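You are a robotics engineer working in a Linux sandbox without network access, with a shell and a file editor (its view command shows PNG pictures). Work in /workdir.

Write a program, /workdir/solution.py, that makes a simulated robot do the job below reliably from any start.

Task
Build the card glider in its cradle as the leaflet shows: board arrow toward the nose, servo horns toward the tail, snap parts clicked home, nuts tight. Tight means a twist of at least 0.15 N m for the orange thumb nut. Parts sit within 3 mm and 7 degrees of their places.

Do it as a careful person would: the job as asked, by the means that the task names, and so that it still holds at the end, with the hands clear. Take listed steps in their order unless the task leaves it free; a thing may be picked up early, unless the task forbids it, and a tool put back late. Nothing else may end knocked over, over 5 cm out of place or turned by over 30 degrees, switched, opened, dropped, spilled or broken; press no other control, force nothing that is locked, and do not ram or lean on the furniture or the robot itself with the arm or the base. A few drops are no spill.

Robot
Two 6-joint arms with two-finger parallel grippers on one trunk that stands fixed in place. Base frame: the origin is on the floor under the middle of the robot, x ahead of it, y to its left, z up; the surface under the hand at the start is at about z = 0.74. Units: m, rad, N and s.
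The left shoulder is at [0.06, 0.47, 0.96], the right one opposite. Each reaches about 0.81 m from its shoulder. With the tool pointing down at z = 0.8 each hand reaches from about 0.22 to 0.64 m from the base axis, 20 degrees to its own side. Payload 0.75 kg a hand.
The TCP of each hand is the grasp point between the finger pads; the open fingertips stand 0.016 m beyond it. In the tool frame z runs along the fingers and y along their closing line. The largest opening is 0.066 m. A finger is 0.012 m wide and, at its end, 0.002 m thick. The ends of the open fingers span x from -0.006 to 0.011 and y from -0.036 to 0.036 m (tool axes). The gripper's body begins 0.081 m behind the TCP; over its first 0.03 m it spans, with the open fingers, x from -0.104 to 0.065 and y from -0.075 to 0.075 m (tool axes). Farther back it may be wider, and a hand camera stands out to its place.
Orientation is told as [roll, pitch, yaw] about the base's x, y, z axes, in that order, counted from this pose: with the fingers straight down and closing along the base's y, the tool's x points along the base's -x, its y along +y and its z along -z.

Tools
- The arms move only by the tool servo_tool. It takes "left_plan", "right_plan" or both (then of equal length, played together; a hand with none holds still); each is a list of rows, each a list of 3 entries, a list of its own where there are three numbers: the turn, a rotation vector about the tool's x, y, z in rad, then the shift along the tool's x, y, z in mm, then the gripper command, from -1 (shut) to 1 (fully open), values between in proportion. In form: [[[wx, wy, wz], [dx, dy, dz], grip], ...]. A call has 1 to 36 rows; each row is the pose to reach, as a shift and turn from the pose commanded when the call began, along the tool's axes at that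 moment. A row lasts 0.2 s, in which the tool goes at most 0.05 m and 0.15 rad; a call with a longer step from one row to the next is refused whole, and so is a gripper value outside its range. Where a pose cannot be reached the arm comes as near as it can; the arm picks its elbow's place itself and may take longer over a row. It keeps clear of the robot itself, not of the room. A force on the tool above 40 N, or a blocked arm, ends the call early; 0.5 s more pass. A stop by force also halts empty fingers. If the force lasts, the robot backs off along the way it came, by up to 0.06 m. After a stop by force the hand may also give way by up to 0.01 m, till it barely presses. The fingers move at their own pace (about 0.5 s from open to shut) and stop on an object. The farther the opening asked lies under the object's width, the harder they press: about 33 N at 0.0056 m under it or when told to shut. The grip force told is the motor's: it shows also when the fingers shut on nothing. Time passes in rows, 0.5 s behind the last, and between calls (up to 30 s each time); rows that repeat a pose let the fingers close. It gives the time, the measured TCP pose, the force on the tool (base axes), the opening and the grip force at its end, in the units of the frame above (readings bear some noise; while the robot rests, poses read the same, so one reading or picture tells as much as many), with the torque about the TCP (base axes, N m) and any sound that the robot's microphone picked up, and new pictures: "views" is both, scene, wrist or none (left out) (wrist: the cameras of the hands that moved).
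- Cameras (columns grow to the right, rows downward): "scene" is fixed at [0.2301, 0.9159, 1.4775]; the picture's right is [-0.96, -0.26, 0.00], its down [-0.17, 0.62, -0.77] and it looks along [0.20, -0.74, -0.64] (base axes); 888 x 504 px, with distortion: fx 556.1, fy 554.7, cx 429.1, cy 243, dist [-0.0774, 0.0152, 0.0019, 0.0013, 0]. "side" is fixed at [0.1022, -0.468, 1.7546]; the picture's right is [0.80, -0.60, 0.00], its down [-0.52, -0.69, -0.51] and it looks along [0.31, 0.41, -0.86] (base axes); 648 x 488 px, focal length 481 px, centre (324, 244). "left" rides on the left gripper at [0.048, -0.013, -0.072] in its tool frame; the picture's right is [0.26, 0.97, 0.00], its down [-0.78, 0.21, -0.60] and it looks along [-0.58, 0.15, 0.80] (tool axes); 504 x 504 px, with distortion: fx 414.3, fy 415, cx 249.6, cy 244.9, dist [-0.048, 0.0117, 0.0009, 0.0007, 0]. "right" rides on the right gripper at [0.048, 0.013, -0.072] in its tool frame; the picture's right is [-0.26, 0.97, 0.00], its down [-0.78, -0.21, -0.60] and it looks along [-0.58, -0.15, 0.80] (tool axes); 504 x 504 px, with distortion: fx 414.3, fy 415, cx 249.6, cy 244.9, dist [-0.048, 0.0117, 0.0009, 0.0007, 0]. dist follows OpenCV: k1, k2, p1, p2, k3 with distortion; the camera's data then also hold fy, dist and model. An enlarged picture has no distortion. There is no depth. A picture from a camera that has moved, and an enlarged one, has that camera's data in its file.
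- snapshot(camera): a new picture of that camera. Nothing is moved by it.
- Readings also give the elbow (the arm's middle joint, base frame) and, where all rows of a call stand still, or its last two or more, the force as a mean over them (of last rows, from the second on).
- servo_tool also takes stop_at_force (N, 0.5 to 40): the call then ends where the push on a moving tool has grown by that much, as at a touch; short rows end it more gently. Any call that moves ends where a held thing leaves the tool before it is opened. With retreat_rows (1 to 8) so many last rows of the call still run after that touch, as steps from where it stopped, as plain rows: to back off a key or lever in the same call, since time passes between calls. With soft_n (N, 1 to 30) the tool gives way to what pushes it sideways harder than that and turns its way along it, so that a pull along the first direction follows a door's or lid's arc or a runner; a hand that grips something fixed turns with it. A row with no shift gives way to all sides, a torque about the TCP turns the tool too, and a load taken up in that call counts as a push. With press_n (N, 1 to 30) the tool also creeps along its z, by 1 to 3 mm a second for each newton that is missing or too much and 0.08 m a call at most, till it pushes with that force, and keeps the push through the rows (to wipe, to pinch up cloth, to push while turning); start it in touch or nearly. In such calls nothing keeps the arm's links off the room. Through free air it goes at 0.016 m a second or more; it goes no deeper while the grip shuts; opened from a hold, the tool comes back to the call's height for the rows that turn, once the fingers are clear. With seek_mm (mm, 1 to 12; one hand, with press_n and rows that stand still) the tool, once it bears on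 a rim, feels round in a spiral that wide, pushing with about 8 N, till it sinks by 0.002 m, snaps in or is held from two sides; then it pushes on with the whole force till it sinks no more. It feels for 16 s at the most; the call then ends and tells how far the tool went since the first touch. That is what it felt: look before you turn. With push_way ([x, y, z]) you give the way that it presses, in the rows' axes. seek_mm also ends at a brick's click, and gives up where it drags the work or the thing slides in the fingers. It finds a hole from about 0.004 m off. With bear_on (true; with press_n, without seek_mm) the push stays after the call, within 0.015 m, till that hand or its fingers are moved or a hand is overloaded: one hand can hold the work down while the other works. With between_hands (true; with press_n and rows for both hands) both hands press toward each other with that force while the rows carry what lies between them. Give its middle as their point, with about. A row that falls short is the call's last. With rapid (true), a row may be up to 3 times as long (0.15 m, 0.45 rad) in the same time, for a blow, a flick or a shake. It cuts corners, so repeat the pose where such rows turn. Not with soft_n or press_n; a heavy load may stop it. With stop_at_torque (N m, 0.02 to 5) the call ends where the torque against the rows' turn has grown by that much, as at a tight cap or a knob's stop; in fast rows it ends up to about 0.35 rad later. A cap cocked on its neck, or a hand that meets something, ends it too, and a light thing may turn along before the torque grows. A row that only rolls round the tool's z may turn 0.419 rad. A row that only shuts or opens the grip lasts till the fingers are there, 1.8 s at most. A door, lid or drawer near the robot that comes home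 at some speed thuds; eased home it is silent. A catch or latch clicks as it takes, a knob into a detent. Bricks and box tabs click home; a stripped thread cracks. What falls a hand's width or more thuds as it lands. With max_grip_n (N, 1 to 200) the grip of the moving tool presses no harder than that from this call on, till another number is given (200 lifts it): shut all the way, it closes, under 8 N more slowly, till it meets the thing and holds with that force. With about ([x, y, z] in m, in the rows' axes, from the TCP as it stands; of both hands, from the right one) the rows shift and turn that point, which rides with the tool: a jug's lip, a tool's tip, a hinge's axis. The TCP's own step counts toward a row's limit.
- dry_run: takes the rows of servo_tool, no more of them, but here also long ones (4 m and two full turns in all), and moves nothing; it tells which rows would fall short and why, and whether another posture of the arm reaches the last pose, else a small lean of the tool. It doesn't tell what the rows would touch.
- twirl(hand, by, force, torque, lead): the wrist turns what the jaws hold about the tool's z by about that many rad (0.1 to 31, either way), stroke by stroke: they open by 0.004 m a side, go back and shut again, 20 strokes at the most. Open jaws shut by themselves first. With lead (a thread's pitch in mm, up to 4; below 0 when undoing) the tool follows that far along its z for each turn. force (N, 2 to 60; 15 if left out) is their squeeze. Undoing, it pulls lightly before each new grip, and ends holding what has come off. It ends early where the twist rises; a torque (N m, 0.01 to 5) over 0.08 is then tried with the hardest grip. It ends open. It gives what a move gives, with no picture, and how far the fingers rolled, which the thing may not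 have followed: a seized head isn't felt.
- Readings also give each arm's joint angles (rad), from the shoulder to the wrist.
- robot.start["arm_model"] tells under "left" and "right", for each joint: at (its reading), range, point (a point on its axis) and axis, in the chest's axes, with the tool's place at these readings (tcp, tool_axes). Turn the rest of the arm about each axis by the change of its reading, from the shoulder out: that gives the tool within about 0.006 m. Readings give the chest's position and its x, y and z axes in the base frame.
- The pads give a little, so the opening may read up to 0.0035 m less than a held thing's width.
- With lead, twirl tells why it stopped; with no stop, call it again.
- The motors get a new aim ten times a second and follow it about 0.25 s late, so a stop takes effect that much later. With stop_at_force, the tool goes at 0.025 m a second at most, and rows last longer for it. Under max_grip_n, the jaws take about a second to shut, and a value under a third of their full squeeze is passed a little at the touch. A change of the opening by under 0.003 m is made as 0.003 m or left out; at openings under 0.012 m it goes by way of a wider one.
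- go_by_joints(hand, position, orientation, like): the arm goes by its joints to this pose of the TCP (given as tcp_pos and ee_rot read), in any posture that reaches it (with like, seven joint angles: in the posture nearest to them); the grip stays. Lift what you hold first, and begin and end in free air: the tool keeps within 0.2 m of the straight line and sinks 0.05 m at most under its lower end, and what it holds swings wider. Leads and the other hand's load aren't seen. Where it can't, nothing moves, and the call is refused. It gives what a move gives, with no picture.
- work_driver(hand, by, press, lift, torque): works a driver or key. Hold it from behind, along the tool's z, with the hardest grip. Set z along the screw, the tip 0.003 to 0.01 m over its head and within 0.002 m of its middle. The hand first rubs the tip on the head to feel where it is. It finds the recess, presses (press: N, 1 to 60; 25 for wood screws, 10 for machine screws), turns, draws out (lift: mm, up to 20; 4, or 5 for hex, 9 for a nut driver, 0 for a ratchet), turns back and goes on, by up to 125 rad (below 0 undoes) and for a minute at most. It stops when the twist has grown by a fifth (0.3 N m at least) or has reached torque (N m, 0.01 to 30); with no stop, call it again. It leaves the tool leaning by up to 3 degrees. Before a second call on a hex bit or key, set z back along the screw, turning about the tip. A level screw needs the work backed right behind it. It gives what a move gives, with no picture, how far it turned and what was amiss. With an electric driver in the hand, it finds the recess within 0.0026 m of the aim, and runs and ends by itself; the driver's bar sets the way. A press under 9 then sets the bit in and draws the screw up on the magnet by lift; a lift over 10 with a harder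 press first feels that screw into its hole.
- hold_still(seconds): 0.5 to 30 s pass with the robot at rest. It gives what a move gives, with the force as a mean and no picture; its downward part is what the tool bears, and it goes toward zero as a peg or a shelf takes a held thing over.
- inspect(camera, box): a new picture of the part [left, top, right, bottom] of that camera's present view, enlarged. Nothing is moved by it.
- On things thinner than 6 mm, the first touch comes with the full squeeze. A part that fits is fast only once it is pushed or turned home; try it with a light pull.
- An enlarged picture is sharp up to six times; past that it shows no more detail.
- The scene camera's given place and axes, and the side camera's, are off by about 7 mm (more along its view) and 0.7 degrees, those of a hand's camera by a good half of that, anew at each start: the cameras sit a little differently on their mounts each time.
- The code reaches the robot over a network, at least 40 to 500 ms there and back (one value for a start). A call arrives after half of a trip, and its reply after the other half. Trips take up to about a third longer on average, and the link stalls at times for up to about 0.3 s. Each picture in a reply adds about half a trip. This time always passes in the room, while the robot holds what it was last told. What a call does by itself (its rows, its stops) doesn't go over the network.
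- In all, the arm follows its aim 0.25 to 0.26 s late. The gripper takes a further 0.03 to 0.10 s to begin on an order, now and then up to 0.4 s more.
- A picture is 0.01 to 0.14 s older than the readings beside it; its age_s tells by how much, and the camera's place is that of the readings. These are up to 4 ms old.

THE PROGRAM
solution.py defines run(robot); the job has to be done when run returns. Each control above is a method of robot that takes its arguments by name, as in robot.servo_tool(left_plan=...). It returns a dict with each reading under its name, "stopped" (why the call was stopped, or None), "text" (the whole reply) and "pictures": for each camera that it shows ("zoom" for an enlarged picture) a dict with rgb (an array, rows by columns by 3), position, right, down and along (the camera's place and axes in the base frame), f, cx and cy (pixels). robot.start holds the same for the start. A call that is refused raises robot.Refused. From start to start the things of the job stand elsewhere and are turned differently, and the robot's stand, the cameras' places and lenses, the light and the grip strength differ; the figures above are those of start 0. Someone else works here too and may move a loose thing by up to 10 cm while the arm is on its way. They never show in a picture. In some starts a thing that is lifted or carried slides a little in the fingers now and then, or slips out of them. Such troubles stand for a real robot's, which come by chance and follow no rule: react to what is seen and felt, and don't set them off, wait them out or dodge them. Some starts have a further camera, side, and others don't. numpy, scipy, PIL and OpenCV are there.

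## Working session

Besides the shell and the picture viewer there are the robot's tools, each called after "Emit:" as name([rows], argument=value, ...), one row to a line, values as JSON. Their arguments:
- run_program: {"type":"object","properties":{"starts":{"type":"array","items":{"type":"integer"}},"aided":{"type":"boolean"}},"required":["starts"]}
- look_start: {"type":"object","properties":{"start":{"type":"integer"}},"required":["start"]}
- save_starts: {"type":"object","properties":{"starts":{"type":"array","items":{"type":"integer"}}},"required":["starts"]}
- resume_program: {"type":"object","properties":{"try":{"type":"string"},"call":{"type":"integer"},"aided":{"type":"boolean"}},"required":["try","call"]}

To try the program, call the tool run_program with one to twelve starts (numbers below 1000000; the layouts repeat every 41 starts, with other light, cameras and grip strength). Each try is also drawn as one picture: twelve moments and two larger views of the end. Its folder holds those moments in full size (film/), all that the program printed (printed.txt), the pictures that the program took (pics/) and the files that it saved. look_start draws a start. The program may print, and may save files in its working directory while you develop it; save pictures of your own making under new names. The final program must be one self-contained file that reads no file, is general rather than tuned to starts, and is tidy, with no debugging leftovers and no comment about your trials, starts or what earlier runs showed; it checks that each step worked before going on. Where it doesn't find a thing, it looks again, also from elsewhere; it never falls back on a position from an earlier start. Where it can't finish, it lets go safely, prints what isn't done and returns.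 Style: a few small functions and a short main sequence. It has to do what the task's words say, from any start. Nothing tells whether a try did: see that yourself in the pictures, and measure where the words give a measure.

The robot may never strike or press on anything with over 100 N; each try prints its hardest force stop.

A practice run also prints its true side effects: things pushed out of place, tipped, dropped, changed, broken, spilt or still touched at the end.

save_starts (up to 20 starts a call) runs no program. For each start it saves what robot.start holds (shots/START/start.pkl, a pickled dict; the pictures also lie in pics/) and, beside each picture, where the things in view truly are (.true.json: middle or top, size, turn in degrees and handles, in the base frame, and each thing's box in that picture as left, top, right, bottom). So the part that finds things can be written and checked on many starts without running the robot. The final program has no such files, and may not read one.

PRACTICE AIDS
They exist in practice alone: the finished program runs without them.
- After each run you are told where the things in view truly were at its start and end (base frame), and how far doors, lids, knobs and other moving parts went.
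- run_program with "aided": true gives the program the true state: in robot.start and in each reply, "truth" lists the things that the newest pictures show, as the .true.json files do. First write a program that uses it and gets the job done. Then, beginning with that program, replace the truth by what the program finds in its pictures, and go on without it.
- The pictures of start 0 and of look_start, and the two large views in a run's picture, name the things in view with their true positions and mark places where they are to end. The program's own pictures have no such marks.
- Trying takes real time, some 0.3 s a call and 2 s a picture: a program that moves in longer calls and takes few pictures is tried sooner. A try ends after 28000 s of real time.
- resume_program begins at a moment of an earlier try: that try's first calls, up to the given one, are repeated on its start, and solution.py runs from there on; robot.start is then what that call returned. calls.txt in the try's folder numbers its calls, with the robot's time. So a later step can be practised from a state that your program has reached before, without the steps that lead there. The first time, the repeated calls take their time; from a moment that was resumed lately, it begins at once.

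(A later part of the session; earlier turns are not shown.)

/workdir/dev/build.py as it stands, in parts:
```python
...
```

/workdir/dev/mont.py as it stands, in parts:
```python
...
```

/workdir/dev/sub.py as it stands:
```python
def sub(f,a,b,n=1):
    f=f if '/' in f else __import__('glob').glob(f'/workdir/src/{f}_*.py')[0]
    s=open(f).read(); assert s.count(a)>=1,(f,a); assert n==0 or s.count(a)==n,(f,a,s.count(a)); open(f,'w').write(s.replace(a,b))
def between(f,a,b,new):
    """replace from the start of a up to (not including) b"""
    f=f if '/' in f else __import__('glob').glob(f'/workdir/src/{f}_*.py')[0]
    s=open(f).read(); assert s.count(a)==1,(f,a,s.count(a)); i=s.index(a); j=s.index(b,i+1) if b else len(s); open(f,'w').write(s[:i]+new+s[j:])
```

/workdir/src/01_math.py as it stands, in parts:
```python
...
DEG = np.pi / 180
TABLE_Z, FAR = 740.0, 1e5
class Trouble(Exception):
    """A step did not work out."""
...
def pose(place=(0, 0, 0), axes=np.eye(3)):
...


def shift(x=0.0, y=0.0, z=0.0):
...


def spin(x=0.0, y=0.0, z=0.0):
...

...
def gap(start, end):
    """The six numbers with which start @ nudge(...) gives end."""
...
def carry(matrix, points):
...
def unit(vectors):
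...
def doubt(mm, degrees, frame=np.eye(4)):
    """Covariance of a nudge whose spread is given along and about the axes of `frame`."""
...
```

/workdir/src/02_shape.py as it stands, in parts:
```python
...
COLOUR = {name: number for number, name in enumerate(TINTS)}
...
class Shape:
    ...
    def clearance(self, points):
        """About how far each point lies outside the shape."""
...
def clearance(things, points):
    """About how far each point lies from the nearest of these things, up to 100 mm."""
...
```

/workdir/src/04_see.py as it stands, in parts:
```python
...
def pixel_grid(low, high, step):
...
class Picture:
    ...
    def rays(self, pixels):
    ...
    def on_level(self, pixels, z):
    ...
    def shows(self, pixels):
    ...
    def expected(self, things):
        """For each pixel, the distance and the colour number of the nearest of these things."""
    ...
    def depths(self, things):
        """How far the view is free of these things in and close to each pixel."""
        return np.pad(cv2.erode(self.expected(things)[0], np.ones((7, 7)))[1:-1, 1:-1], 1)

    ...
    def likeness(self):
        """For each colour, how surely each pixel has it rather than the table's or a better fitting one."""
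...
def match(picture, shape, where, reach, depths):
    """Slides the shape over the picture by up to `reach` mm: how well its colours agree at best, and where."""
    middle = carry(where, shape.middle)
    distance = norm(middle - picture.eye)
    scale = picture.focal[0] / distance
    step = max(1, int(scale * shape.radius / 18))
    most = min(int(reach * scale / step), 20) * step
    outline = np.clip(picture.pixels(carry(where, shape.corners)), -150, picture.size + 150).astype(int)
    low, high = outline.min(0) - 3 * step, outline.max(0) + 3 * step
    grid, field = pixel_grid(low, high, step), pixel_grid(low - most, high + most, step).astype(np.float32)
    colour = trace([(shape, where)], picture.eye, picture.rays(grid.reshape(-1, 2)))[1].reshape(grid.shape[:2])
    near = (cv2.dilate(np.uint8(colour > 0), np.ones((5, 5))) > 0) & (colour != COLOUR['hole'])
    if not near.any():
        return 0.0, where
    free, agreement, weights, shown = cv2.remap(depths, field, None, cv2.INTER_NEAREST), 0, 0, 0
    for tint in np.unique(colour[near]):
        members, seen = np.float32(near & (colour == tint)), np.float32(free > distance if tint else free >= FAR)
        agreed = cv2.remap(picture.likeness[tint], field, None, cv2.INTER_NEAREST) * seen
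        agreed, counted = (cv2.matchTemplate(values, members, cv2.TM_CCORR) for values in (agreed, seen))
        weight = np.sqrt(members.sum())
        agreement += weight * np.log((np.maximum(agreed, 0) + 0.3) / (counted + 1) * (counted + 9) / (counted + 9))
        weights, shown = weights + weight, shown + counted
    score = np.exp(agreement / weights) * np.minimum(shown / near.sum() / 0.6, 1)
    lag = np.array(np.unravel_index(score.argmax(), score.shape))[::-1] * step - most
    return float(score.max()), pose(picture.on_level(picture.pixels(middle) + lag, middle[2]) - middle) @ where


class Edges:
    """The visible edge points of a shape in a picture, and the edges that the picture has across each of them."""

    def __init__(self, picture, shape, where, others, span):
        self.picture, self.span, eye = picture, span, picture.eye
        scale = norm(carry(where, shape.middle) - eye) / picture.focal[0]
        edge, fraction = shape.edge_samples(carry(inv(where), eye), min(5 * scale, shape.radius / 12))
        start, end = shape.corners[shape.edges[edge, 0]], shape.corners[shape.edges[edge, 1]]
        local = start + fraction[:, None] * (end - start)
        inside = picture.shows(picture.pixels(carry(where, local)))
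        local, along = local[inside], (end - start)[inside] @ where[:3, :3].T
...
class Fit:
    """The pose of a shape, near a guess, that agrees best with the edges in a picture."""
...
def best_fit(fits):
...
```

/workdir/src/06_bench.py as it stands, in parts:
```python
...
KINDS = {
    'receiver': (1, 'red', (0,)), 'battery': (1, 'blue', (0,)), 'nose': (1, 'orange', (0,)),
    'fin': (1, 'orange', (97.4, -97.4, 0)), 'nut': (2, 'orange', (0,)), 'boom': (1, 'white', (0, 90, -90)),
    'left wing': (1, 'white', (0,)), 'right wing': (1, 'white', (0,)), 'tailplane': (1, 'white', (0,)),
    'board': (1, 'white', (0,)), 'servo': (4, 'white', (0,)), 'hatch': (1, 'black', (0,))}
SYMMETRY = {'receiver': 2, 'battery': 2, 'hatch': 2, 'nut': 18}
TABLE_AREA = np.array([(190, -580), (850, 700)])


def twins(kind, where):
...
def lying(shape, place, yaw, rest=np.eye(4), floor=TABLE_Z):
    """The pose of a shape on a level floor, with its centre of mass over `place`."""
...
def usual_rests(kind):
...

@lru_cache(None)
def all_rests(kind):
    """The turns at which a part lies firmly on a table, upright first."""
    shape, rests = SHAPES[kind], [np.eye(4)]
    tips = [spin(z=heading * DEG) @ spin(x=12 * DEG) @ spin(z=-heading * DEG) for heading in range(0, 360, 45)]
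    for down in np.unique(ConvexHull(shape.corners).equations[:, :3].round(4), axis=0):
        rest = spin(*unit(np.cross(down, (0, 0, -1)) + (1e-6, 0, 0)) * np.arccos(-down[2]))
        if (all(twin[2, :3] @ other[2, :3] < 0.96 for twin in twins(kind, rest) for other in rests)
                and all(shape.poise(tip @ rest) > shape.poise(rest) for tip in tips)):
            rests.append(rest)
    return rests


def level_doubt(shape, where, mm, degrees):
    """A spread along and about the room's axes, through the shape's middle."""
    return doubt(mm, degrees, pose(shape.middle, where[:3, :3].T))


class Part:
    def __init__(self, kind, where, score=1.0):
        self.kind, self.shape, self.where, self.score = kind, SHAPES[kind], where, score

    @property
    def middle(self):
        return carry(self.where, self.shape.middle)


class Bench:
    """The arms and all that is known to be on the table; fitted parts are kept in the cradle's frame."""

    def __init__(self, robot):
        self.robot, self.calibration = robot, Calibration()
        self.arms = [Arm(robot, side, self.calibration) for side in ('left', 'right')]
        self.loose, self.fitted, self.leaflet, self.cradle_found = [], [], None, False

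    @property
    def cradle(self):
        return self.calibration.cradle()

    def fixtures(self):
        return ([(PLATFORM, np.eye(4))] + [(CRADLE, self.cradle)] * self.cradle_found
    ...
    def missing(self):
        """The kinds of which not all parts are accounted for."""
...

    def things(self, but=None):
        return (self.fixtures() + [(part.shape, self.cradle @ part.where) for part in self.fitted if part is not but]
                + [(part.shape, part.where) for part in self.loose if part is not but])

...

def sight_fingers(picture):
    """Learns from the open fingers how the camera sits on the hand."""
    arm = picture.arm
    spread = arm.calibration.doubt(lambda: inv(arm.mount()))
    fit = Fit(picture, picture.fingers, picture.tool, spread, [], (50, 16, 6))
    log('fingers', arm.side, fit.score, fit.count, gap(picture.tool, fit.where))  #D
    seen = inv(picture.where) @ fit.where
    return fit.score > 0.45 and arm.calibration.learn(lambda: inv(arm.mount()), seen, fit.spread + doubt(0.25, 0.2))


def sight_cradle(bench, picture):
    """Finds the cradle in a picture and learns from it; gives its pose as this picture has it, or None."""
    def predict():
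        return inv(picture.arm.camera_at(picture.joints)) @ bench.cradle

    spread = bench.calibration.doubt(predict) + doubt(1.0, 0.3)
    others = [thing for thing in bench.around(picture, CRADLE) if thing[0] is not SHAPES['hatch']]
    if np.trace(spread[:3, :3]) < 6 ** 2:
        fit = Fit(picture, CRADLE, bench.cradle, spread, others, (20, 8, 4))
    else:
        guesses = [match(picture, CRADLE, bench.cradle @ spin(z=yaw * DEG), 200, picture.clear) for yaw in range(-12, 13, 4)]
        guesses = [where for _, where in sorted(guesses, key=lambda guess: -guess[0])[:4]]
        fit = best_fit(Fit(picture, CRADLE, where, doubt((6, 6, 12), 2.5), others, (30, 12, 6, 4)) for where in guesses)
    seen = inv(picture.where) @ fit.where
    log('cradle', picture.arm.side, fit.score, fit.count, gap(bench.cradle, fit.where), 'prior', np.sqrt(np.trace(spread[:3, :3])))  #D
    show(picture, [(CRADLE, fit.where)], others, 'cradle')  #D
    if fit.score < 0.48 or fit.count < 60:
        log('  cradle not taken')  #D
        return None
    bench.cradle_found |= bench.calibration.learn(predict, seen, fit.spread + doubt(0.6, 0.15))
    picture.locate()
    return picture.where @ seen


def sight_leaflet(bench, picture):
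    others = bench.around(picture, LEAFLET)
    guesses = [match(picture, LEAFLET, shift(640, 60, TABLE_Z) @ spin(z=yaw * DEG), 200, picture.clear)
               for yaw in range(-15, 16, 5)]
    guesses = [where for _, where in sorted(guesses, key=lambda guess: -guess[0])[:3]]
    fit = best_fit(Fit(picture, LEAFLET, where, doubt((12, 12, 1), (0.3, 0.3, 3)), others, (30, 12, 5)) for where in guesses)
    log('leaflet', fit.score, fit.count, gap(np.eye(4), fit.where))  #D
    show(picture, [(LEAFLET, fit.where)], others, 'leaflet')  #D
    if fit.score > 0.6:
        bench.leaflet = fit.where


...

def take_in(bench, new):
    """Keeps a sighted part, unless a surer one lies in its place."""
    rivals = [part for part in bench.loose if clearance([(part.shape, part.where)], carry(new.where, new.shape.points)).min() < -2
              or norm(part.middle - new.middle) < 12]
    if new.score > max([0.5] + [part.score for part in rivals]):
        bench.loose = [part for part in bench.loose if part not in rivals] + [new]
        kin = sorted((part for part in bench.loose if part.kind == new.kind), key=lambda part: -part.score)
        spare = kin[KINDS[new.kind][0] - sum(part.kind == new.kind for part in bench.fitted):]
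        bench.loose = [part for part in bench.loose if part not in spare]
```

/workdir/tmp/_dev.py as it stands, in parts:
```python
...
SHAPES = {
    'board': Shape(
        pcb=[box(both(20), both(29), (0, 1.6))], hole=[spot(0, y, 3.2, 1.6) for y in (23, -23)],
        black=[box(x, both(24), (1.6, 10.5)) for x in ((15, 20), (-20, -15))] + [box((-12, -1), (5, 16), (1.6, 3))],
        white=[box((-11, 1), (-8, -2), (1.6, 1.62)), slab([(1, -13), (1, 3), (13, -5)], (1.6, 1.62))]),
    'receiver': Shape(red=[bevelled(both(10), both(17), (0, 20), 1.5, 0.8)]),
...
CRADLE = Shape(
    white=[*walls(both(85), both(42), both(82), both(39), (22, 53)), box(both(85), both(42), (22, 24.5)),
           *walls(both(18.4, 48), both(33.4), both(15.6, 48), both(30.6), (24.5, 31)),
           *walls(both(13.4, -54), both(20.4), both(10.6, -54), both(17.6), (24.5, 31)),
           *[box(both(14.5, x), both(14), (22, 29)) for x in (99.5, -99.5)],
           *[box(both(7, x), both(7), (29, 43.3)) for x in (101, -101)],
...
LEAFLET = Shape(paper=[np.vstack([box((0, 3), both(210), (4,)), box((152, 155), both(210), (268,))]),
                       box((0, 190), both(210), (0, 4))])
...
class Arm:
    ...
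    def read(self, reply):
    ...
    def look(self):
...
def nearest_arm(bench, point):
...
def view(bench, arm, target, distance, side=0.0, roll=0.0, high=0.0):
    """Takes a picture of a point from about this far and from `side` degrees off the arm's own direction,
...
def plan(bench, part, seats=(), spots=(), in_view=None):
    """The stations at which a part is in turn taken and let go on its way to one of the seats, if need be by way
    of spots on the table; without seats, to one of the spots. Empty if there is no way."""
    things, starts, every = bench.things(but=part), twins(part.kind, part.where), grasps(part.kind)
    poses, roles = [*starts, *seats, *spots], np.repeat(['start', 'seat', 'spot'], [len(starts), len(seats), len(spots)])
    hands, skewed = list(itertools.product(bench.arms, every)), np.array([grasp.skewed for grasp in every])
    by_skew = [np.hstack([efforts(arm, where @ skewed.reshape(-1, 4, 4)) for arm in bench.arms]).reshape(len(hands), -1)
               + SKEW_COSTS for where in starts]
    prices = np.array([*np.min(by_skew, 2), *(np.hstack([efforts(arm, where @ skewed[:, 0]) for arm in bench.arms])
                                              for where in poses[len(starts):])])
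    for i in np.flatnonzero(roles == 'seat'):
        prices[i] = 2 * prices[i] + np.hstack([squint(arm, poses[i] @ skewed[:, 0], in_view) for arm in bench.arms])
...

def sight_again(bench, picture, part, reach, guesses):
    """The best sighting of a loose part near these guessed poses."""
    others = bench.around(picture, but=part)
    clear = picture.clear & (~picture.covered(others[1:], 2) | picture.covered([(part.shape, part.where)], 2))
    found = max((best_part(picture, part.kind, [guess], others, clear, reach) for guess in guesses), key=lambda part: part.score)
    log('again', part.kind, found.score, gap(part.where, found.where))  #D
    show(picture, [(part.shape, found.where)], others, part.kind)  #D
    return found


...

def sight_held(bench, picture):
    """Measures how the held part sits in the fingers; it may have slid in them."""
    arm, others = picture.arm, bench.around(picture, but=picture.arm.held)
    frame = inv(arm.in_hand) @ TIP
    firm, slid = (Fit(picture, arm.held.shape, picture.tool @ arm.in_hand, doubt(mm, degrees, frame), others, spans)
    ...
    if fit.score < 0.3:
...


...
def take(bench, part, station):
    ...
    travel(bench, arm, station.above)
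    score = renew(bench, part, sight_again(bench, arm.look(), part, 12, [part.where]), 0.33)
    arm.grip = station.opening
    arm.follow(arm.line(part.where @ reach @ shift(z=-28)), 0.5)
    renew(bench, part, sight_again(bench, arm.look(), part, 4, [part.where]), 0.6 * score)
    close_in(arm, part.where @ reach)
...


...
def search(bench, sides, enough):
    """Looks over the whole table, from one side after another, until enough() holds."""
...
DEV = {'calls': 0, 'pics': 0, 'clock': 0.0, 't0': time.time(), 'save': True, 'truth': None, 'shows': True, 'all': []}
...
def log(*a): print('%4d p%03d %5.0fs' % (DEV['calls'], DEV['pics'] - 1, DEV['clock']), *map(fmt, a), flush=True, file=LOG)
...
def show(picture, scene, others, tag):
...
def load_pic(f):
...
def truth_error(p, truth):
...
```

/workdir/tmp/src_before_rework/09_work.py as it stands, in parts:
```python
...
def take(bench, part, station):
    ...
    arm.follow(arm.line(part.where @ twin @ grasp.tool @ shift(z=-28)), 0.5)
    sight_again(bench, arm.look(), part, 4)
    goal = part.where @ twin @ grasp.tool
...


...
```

```bash
cd /workdir; dev/py - <<'E'
from sub import *
sub('04',"np.log((np.maximum(agreed, 0) + 0.3) / (counted + 1) * (counted + 9) / (counted + 9))","np.log((np.maximum(agreed, 0) + 0.3) / (counted + 1))")
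sub('04',"np.ones((7, 7)))[1:-1","np.ones((9, 9)))[1:-1")
sub('06',"""        guesses = [match(picture, CRADLE, bench.cradle @ spin(z=yaw * DEG), 200, picture.clear) for yaw in range(-12, 13, 4)]
        guesses = [where for _, where in sorted(guesses, key=lambda guess: -guess[0])[:4]]
        fit = best_fit(Fit(picture, CRADLE, where, doubt((6, 6, 12), 2.5), others, (30, 12, 6, 4)) for where in guesses)
""","""        guesses = [bench.cradle @ spin(z=yaw * DEG) for yaw in range(-12, 13, 4)]
        fit = best_fit(Fit(picture, CRADLE, where, doubt((6, 6, 12), 2.5), others, (30, 12, 6, 4))
                       for _, where in matches(picture, CRADLE, guesses, 200, picture.depths(picture.hand))[:4])
""")
sub('06',"""    guesses = [match(picture, LEAFLET, shift(640, 60, TABLE_Z) @ spin(z=yaw * DEG), 200, picture.clear)
               for yaw in range(-15, 16, 5)]
    guesses = [where for _, where in sorted(guesses, key=lambda guess: -guess[0])[:3]]
    fit = best_fit(Fit(picture, LEAFLET, where, doubt((12, 12, 1), (0.3, 0.3, 3)), others, (30, 12, 5)) for where in guesses)
""","""    guesses = [shift(640, 60, TABLE_Z) @ spin(z=yaw * DEG) for yaw in range(-15, 16, 5)]
    fit = best_fit(Fit(picture, LEAFLET, where, doubt((12, 12, 1), (0.3, 0.3, 3)), others, (30, 12, 5))
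                   for _, where in matches(picture, LEAFLET, guesses, 200, picture.depths(picture.hand))[:3])
""")
sub('04',"""

class Edges:""","""

def matches(picture, shape, guesses, reach, depths):
    \"\"\"The match for each guessed pose, best first.\"\"\"
    return sorted((match(picture, shape, where, reach, depths) for where in guesses), key=lambda found: -found[0])


class Edges:""")
between('06',"@lru_cache(None)\ndef key_patch","def take_in",'''@lru_cache(None)
def key_patch(kind):
    """The middle of what has the kind's telling colour, and about the area that it shows."""
    corners = np.vstack(SHAPES[kind].by_colour[KINDS[kind][1]])
    return (corners.min(0) + corners.max(0)) / 2, ConvexHull(corners).area / 4


def blobs(picture, colour, clear):
    """The patches of a colour over the table: their middles in the picture and their areas in square mm."""
    _, _, stats, middles = cv2.connectedComponentsWithStats(np.uint8((picture.likeness[COLOUR[colour]] > 0.5) & clear))
    for middle, pixels in zip(middles[1:], stats[1:, cv2.CC_STAT_AREA]):
        place = picture.on_level(middle, TABLE_Z + 10)
        if pixels > 15 and (TABLE_AREA[0] < place[:2]).all() and (place[:2] < TABLE_AREA[1]).all():
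            yield middle, pixels * (norm(place - picture.eye) / picture.focal[0]) ** 2


def lyings(kind, rests, step=20):
    """The poses of a part on the table, over the origin, for these rests and every `step` degrees of yaw."""
    return [lying(SHAPES[kind], (0, 0), yaw * DEG, rest) for rest in rests
            for yaw in range(0, 360 // SYMMETRY.get(kind, 1) if abs(rest[2, 2]) > 0.9 else 360, step)]


def poses_at(picture, kind, rests, point, pixel, rise=0.0):
    """The ways in which a part may lie, `rise` above the table, with one of its points at this pixel."""
    for where in lyings(kind, rests):
        place = carry(where, point)
        yield pose(picture.on_level(pixel, place[2] + rise) - place) @ where


def best_part(picture, kind, guesses, others, depths, reach=8, lean=1):
    """The part that the most promising of these guessed poses turn out to show; it may lean by `lean` degrees."""
    shape, parts = SHAPES[kind], []
    found = matches(picture, shape, guesses, reach, depths)
    for score, where in found[:3]:
        if score > max(0.3, 0.8 * found[0][0]):
            fit = Fit(picture, shape, where, level_doubt(shape, where, (3, 3, 1.5 + lean / 2), (lean, lean, 7)), others)
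            parts.append(Part(kind, fit.where, np.sqrt(fit.score * match(picture, shape, fit.where, 0, depths)[0])))
    return surest(parts + [Part(kind, np.eye(4), 0.0)])


def surest(parts):
    return max(parts, key=lambda part: part.score)


def sight_parts(bench, picture):
    """Adds the loose parts that a picture shows lying as usual."""
    for colour in ('red', 'blue', 'orange', 'white', 'black'):
        sure = [part for part in bench.loose if part.score > SURE]
        others = bench.around(picture, *(part for part in bench.loose if part not in sure))
        depths = picture.depths(others)
        for pixel, area in blobs(picture, colour, depths >= FAR):
            kinds = [kind for kind in KINDS if KINDS[kind][1] == colour and 0.25 < area / key_patch(kind)[1] < 2.5
                     and sum(part.kind == kind for part in sure + bench.fitted) < KINDS[kind][0]]
            parts = [best_part(picture, kind, poses_at(picture, kind, usual_rests(kind), key_patch(kind)[0], pixel), others, depths)
                     for kind in kinds]
            log('  blob', colour, pixel, area, [(part.kind, round(part.score, 2)) for part in parts]) if parts else None  #D
            if parts:
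                take_in(bench, surest(parts))
    show(picture, [(part.shape, part.where) for part in bench.loose], picture.hand + bench.fixtures(), 'parts')  #D


def sight_strays(bench, picture):
    """Adds missing parts that a picture shows lying any way up, also on top of other things."""
    others = bench.around(picture)
    (distances, colours), depths = picture.expected(others), picture.depths(others)
    for kind in bench.missing():
        shape, colour = SHAPES[kind], KINDS[kind][1]
        alike = [COLOUR[name] for name in ('white', 'paper', 'silver')] if colour == 'white' else COLOUR[colour]
        unexplained = cv2.dilate(np.uint8(np.isin(colours, alike)), np.ones((9, 9))) == 0
        for pixel, area in blobs(picture, colour, unexplained):
            if 0.15 < area / key_patch(kind)[1] < 3:
                distance = distances[int(pixel[1]), int(pixel[0])]
                rise = max(0, picture.eye[2] + distance * picture.rays(pixel)[2] - TABLE_Z)
                part = surest(best_part(picture, kind, poses_at(picture, kind, all_rests(kind), key_patch(kind)[0], pixel, floor),
                                        others, depths, 15, 8) for floor in {0, rise * (rise < 80)})
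                log('  stray', kind, pixel, area, rise, part.score)  #D
                take_in(bench, part)
    show(picture, [(part.shape, part.where) for part in bench.loose], picture.hand + bench.fixtures(), 'strays')  #D


''')
between('06',"    def things(self","def sight_fingers",'''    def things(self, *but):
        return (self.fixtures() + [(part.shape, self.cradle @ part.where) for part in self.fitted if part not in but]
                + [(part.shape, part.where) for part in self.loose if part not in but])

    def around(self, picture, *but):
        """All that may hide something in this picture, but for the parts or shapes named."""
        arm = picture.arm
        held = [(arm.held.shape, picture.tool @ arm.in_hand)] if arm.held and arm.held not in but else []
        return picture.hand + held + [thing for thing in self.things(*but) if thing[0] not in but]


''')
sub('06',"others = [thing for thing in bench.around(picture, CRADLE) if thing[0] is not SHAPES['hatch']]","others = bench.around(picture, CRADLE, SHAPES['hatch'])")
sub('06',"TABLE_AREA = np.array([(190, -580), (850, 700)])\n","TABLE_AREA = np.array([(190, -580), (850, 700)])\nSURE = 0.65\n")
E
sed -i 's/things(but=/things(/; s/around(picture, but=/around(picture, /' src/*.py dev/m_*.py tmp/t1[47].py; grep -n "but=" src/*.py; sed -n 1,40p tmp/t22.py
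```

```text
from env import *
for k,s in SHAPES.items():
    t=time.time(); R=all_rests(k)
    print(k,s.balance.round(1),len(R),'%.1fs'%(time.time()-t),[(list((-r[2,:3]).round(2)+0),min(s.tipping(r,turn((0,0,a*DEG))[0]) for a in range(0,360,45))) for r in R][:9])
```

```bash
cd /workdir; cat runs/023_start*/log.txt | grep -B1 leaning | grep again | awk '{k=$5; s=$6; if ($6=="wing") {k=$5 $6; s=$7}; a[k]=a[k] " " s} END {for (k in a) print k, a[k]}'; cat runs/023_start*/log.txt | grep leaning | cut -c18-| awk '{print $2,$3, $3-$2}' | sort -k3 -n | tail -8
```

```text
hatch  0.60
leftwing  0.88 0.83 0.82 0.82 0.86
battery  0.74 0.76 0.76 0.66 0.64 0.66 0.62 0.55
tailplane  0.86 0.87 0.87
servo  0.68 0.73 0.71 0.73 0.73 0.71 0.70 0.70 0.68 0.61 0.64 0.68 0.69 0.63 0.68 0.70 0.72 0.67 0.70 0.68 0.74 0.63 0.66
nut  0.69 0.63 0.61 0.61 0.59
boom  0.92 0.87 0.84 0.82 0.91 0.78 0.73 0.89 0.83 0.80 0.47 0.85
board  0.81 0.76 0.76 0.76 0.78 0.72 0.64 0.78 0.72 0.76 0.70 0.72 0.80
nose  0.86
rightwing  0.86 0.83 0.83 0.83
fin  0.69 0.81 0.65 0.73 0.80 0.85 0.67 0.80 0.83 0.66 0.64
receiver  0.65 0.74 0.67 0.71 0.66 0.61
0.87 0.88 0.01
0.49 0.51 0.02
0.56 0.58 0.02
0.73 0.75 0.02
0.50 0.53 0.03
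0.64 0.67 0.03
0.86 0.91 0.05
0.65 0.73 0.08
```

```bash
cd /workdir; dev/py - <<'E'
from sub import *
between('09',"def sight_again","def sight_held",'''# Half the size of the lettering that alone tells the top of a plain box, and the rolls that leave its outline the same.
LETTERING = {'receiver': ((3, 13), (0, 90, -90, 180)), 'battery': ((7, 18), (0, 180))}


def sight_again(bench, picture, part, reach):
    """A new sighting of a loose part near where it is thought to be."""
    others = bench.around(picture, part)
    found = best_part(picture, part.kind, [part.where], others, picture.depths(others), reach)
    log('again', part.kind, found.score, gap(part.where, found.where))  #D
    show(picture, [(part.shape, found.where)], others, part.kind)  #D
    return found


def lettering(picture, part, where, depths):
    """Above 0 if the picture shows lettering on the top of a box at this pose, below 0 if that face is plain."""
    half = np.array(LETTERING[part.kind][0])
    points = carry(where, np.insert(pixel_grid(-half, half, 0.5).reshape(-1, 2), 2, 2 * part.shape.half[2], axis=1))
    column, row = np.clip(np.rint(picture.pixels(points)).astype(int), 0, picture.size - 1).T
    seen = depths[row, column] > norm(points - picture.eye, axis=1)
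    if seen.mean() < 0.6 or unit(picture.eye - points.mean(0)) @ where[:3, 2] < 0.3:
        return 0.0
    low, high = np.percentile(picture.smooth[row, column].min(1)[seen], (15, 92))
    return np.log((high + 10) / (low + 10)) - 0.25


def sight_closely(bench, picture, part):
    """A new sighting of a loose part that tells which way up and round it lies, and whether it leans."""
    kind, shape, others = part.kind, part.shape, bench.around(picture, part)
    centre, heading = carry(part.where, shape.balance), np.arctan2(part.where[1, 0], part.where[0, 0])
    depths = picture.depths(others)
    likely = [[part.where]] + [[lying(shape, centre, heading + half, rest)] for rest in usual_rests(kind) for half in (0, np.pi)]
    tumbled = [[shift(*centre[:2]) @ where for where in lyings(kind, [rest])] for rest in all_rests(kind)]

    def merit(found):
        return found.score * (1 if any(found.where[2, :3] @ rest[2, :3] > 0.998 for rest in usual_rests(kind)) else 0.92)

    level = sorted((best_part(picture, kind, guesses, others, depths, 20) for guesses in likely + tumbled), key=merit)
    leaning = [best_part(picture, kind, [found.where], others, depths, 0, 10) for found in level[-4:] if found.score]
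    found = max(level + leaning, key=merit)
    if kind in LETTERING and found.score:
        rolled = [found.where @ shift(*shape.middle) @ spin(y=roll * DEG) @ shift(*-shape.middle) for roll in LETTERING[kind][1]]
        log('lettering', [(round(where[2, 2], 1), round(lettering(picture, part, where, depths), 2)) for where in rolled])  #D
        found.where = max(rolled, key=lambda where: lettering(picture, part, where, depths) + 0.01 * where[2, 2])
    log('closely', kind, found.score, 'level', [round(f.score, 2) for f in level[-4:]], 'lean', [round(f.score, 2) for f in leaning], gap(part.where, found.where), 'up', found.where[2, :3], 'truth', truth_error(found, DEV['truth'] or []))  #D
    show(picture, [(shape, found.where)], others, kind)  #D
    return found


def renew(bench, part, found, least):
    """Takes over a new sighting of a loose part, or forgets the part if that is too poor."""
    if found.score < least:
        bench.loose.remove(part)
        raise Trouble(f'the {part.kind} is not where it was')
    part.where = found.where
    return found.score


def inspect(bench, part):
    """Looks from near by at a loose part and at what lies beside it."""
    picture = view(bench, nearest_arm(bench, part.middle), part.middle, 170 + part.shape.radius, high=10)
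    if clearance([(CRADLE, bench.cradle)], part.middle[None])[0] < 60:
        sight_cradle(bench, picture)
    part.score = renew(bench, part, sight_closely(bench, picture, part), 0.42)
    for other in bench.loose:
        if other is not part and norm(other.middle - part.middle) < other.shape.radius + 90:
            found = sight_again(bench, picture, other, 8)
            other.where = found.where if found.score > 0.6 else other.where
    afloat = carry(part.where, part.shape.corners)[:, 2].min() - TABLE_Z
    part.where = shift(z=-afloat * (afloat < 4)) @ part.where


''')
sub('09',"sight_again(bench, arm.look(), part, 12, [part.where])","sight_again(bench, arm.look(), part, 12)")
sub('09',"sight_again(bench, arm.look(), part, 4, [part.where])","sight_again(bench, arm.look(), part, 4)")
E
cat > tmp/t23.py <<'E'
from env import *
import re
DEV['shows']=False
runs=sys.argv[1].split(','); only=sys.argv[2].split(',') if len(sys.argv)>2 else None
for run in runs:
    lines=open(f'/workdir/runs/{run}/log.txt').read().splitlines()
    for i,l in enumerate(lines):
        if ' leaning ' in l or ' closely ' in l:
            p=l.split()[1]; m=re.search(r'(?:again|closely) ([a-z ]+?) \d',l if 'closely' in l else lines[i-1]); kind=m.group(1)
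            if only and kind not in only: continue
            b,pic=load_pic(f'/workdir/runs/{run}/rec/{p}.pkl')
            part=min((q for q in b.loose if q.kind==kind),key=lambda q: norm(pic.pixels(q.middle)-(250,170)))
            t=time.time(); print(run,end=' '); f=sight_closely(b,pic,part); 
            if time.time()-t>6: print('   slow %.1f'%(time.time()-t))
E
timeout 550 dev/py tmp/t23.py 023_start0,023_start1,023_start2,023_start3,023_start4,023_start5 battery,receiver,boom | cut -c1-250
```

```text
023_start0   85 p030     0s lettering [(np.float64(1.0), np.float64(1.06)), (np.float64(0.0), 0.0), (np.float64(-0.0), 0.0), (np.float64(-1.0), 0.0)]
  85 p030     0s closely receiver 0.71 level [np.float32(0.71), np.float32(0.71), np.float32(0.71), np.float32(0.71)] lean [np.float32(0.71), np.float32(0.71), np.float32(0.71), np.float32(0.71)] [-0.08 -0.57 0.10 | 0.22 -0.43 -0.20] up [ 0. -0.  1.]
023_start0  121 p038     0s lettering [(np.float64(1.0), np.float64(0.75)), (np.float64(-1.0), 0.0)]
 121 p038     0s closely battery 0.74 level [np.float32(0.74), np.float32(0.74), np.float32(0.74), np.float32(0.74)] lean [np.float32(0.74), np.float32(0.74), np.float32(0.74), np.float32(0.74)] [-0.23 -1.11 0.86 | 0.46 0.17 -0.32] up [0. 0. 1.] trut
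023_start0  148 p045     0s lettering [(np.float64(1.0), np.float64(-0.2)), (np.float64(-1.0), 0.0)]
 148 p045     0s closely battery 0.80 level [np.float32(0.8), np.float32(0.8), np.float32(0.8), np.float32(0.8)] lean [np.float32(0.8), np.float32(0.8), np.float32(0.8), np.float32(0.8)] [0.66 -0.33 21.19 | -0.74 179.35 0.35] up [-0.  0. -1.] truth [
023_start0  178 p055     0s lettering [(np.float64(1.0), np.float64(-0.2)), (np.float64(-1.0), 0.0)]
 178 p055     0s closely battery 0.77 level [np.float32(0.77), np.float32(0.77), np.float32(0.77), np.float32(0.77)] lean [np.float32(0.77), np.float32(0.77), np.float32(0.77), np.float32(0.77)] [-0.50 0.05 21.02 | 0.36 179.76 -0.10] up [-0.  0. -1.]
023_start0  244 p066     0s closely boom 0.92 level [np.float32(0.82), np.float32(0.92), np.float32(0.92), np.float32(0.92)] lean [np.float32(0.82), np.float32(0.92), np.float32(0.92), np.float32(0.92)] [-0.33 0.19 -1.23 | -0.32 -0.08 -0.05] up [ 0. 
023_start0  267 p070     0s closely boom 0.87 level [np.float32(0.71), np.float32(0.84), np.float32(0.87), np.float32(0.87)] lean [np.float32(0.71), np.float32(0.87), np.float32(0.87), np.float32(0.87)] [-0.27 -1.04 -1.94 | -7.58 0.15 1.32] up [-0. -
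023_start1  125 p036     0s lettering [(np.float64(1.0), np.float64(0.96)), (np.float64(-0.0), 0.0), (np.float64(0.0), np.float64(-0.15)), (np.float64(-1.0), 0.0)]
 125 p036     0s closely receiver 0.74 level [np.float32(0.74), np.float32(0.74), np.float32(0.74), np.float32(0.74)] lean [np.float32(0.73), np.float32(0.73), np.float32(0.73), np.float32(0.73)] [-3.75 -7.60 -2.01 | 0.21 0.57 -1.30] up [-0. -0.  1.]
023_start1  157 p044     0s lettering [(np.float64(1.0), np.float64(1.37)), (np.float64(-1.0), 0.0)]
 157 p044     0s closely battery 0.66 level [np.float32(0.66), np.float32(0.66), np.float32(0.66), np.float32(0.66)] lean [np.float32(0.67), np.float32(0.67), np.float32(0.67), np.float32(0.67)] [-1.64 5.27 -1.32 | -0.36 -0.04 -0.33] up [ 0. -0.  1.]
023_start1  194 p052     0s closely boom 0.84 level [np.float32(0.81), np.float32(0.83), np.float32(0.84), np.float32(0.84)] lean [np.float32(0.89), np.float32(0.83), np.float32(0.83), np.float32(0.83)] [5.67 -0.57 -1.08 | -0.33 -0.29 -0.42] up [ 0. 
023_start2  122 p034     0s lettering [(np.float64(1.0), np.float64(1.02)), (np.float64(0.0), 0.0), (np.float64(-0.0), 0.0), (np.float64(-1.0), 0.0)]
 122 p034     0s closely receiver 0.67 level [np.float32(0.67), np.float32(0.67), np.float32(0.67), np.float32(0.67)] lean [np.float32(0.67), np.float32(0.67), np.float32(0.67), np.float32(0.67)] [0.28 0.33 0.34 | 0.62 1.51 179.52] up [0. 0. 1.] trut
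023_start2  155 p042     0s lettering [(np.float64(1.0), np.float64(1.34)), (np.float64(-1.0), 0.0)]
 155 p042     0s closely battery 0.67 level [np.float32(0.63), np.float32(0.63), np.float32(0.64), np.float32(0.67)] lean [np.float32(0.63), np.float32(0.64), np.float32(0.64), np.float32(0.58)] [-0.87 -1.27 -0.51 | 1.34 0.71 179.90] up [0.01 0.01 1.
023_start2  195 p050     0s closely boom 0.82 level [np.float32(0.71), np.float32(0.82), np.float32(0.82), np.float32(0.82)] lean [np.float32(0.72), np.float32(0.82), np.float32(0.82), np.float32(0.82)] [-8.29 -2.71 -0.21 | -0.67 -0.46 -1.13] up [0. 
   slow 6.3
023_start3   91 p030     0s lettering [(np.float64(1.0), np.float64(1.02)), (np.float64(-0.0), 0.0), (np.float64(0.0), 0.0), (np.float64(-1.0), 0.0)]
  91 p030     0s closely receiver 0.71 level [np.float32(0.71), np.float32(0.71), np.float32(0.71), np.float32(0.71)] lean [np.float32(0.71), np.float32(0.71), np.float32(0.71), np.float32(0.71)] [-0.31 -0.78 -0.56 | -0.13 -0.03 -0.23] up [-0. -0.  1
023_start3  131 p038     0s lettering [(np.float64(1.0), np.float64(0.79)), (np.float64(-1.0), 0.0)]
 131 p038     0s closely battery 0.66 level [np.float32(0.65), np.float32(0.65), np.float32(0.66), np.float32(0.66)] lean [np.float32(0.65), np.float32(0.65), np.float32(0.65), np.float32(0.65)] [-6.83 11.51 -1.62 | -0.30 0.27 0.56] up [ 0. -0.  1.] 
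023_start3  170 p046     0s closely boom 0.91 level [np.float32(0.82), np.float32(0.82), np.float32(0.91), np.float32(0.91)] lean [np.float32(0.82), np.float32(0.82), np.float32(0.9), np.float32(0.9)] [-0.05 -0.08 -0.13 | 0.26 -0.76 179.69] up [0.   
023_start3  199 p050     0s closely boom 0.91 level [np.float32(0.72), np.float32(0.77), np.float32(0.82), np.float32(0.91)] lean [np.float32(0.79), np.float32(0.82), np.float32(0.82), np.float32(0.9)] [6.68 -2.05 7.32 | 0.37 -14.56 0.14] up [ 0.    
023_start3  219 p053     0s closely boom 0.89 level [np.float32(0.82), np.float32(0.82), np.float32(0.88), np.float32(0.88)] lean [np.float32(0.82), np.float32(0.82), np.float32(0.89), np.float32(0.89)] [12.32 2.43 20.46 | -179.18 0.37 -0.13] up [-0.
023_start3  237 p056     0s closely boom 0.89 level [np.float32(0.81), np.float32(0.81), np.float32(0.89), np.float32(0.89)] lean [np.float32(0.81), np.float32(0.81), np.float32(0.89), np.float32(0.89)] [-2.69 -0.52 23.10 | -0.75 179.82 -0.63] up [-0
023_start3  264 p060     0s closely boom 0.83 level [np.float32(0.71), np.float32(0.78), np.float32(0.83), np.float32(0.83)] lean [np.float32(0.89), np.float32(0.83), np.float32(0.83), np.float32(0.83)] [0.80 -1.34 -4.52 | -7.49 0.38 0.64] up [-0.01 
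023_start4  136 p036     0s lettering [(np.float64(1.0), np.float64(1.05)), (np.float64(0.0), 0.0), (np.float64(-0.0), 0.0), (np.float64(-1.0), 0.0)]
 136 p036     0s closely receiver 0.66 level [np.float32(0.66), np.float32(0.66), np.float32(0.66), np.float32(0.66)] lean [np.float32(0.66), np.float32(0.66), np.float32(0.66), np.float32(0.66)] [0.59 -0.59 -0.61 | -0.03 -0.30 -0.08] up [ 0.01 -0.  
023_start4  177 p044     0s lettering [(np.float64(1.0), np.float64(1.43)), (np.float64(-1.0), 0.0)]
 177 p044     0s closely battery 0.62 level [np.float32(0.62), np.float32(0.62), np.float32(0.62), np.float32(0.62)] lean [np.float32(0.58), np.float32(0.58), np.float32(0.56), np.float32(0.58)] [0.64 -0.44 -1.04 | -0.03 1.17 -0.82] up [ 0.01 -0.    
023_start4  213 p052     0s closely boom 0.80 level [np.float32(0.76), np.float32(0.76), np.float32(0.8), np.float32(0.8)] lean [np.float32(0.76), np.float32(0.76), np.float32(0.8), np.float32(0.8)] [4.29 4.72 -1.25 | 0.93 0.77 -179.35] up [0. 1. 0.]
023_start4  389 p127     0s closely boom 0.58 level [np.float32(0.46), np.float32(0.47), np.float32(0.51), np.float32(0.52)] lean [np.float32(0.47), np.float32(0.47), np.float32(0.56), np.float32(0.58)] [21.68 -3.23 39.85 | -172.94 0.27 0.32] up [ 0.
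023_start5  160 p044     0s lettering [(np.float64(1.0), np.float64(0.69)), (np.float64(0.0), 0.0), (np.float64(-0.0), 0.0), (np.float64(-1.0), 0.0)]
 160 p044     0s closely receiver 0.61 level [np.float32(0.61), np.float32(0.61), np.float32(0.61), np.float32(0.61)] lean [np.float32(0.61), np.float32(0.61), np.float32(0.61), np.float32(0.61)] [0.07 -0.41 1.51 | 0.85 -1.66 0.09] up [0.04 0.01 1.  
023_start5  200 p052     0s lettering [(np.float64(1.0), np.float64(1.38)), (np.float64(-1.0), 0.0)]
 200 p052     0s closely battery 0.55 level [np.float32(0.55), np.float32(0.55), np.float32(0.55), np.float32(0.55)] lean [np.float32(0.55), np.float32(0.54), np.float32(0.55), np.float32(0.55)] [-1.14 -1.46 -1.16 | 0.53 -0.44 -0.18] up [0.01 0.01 1.
023_start5  240 p060     0s closely boom 0.85 level [np.float32(0.74), np.float32(0.85), np.float32(0.85), np.float32(0.85)] lean [np.float32(0.74), np.float32(0.85), np.float32(0.85), np.float32(0.85)] [-2.40 1.61 0.08 | 0.15 -0.39 0.19] up [0.01 0.
```

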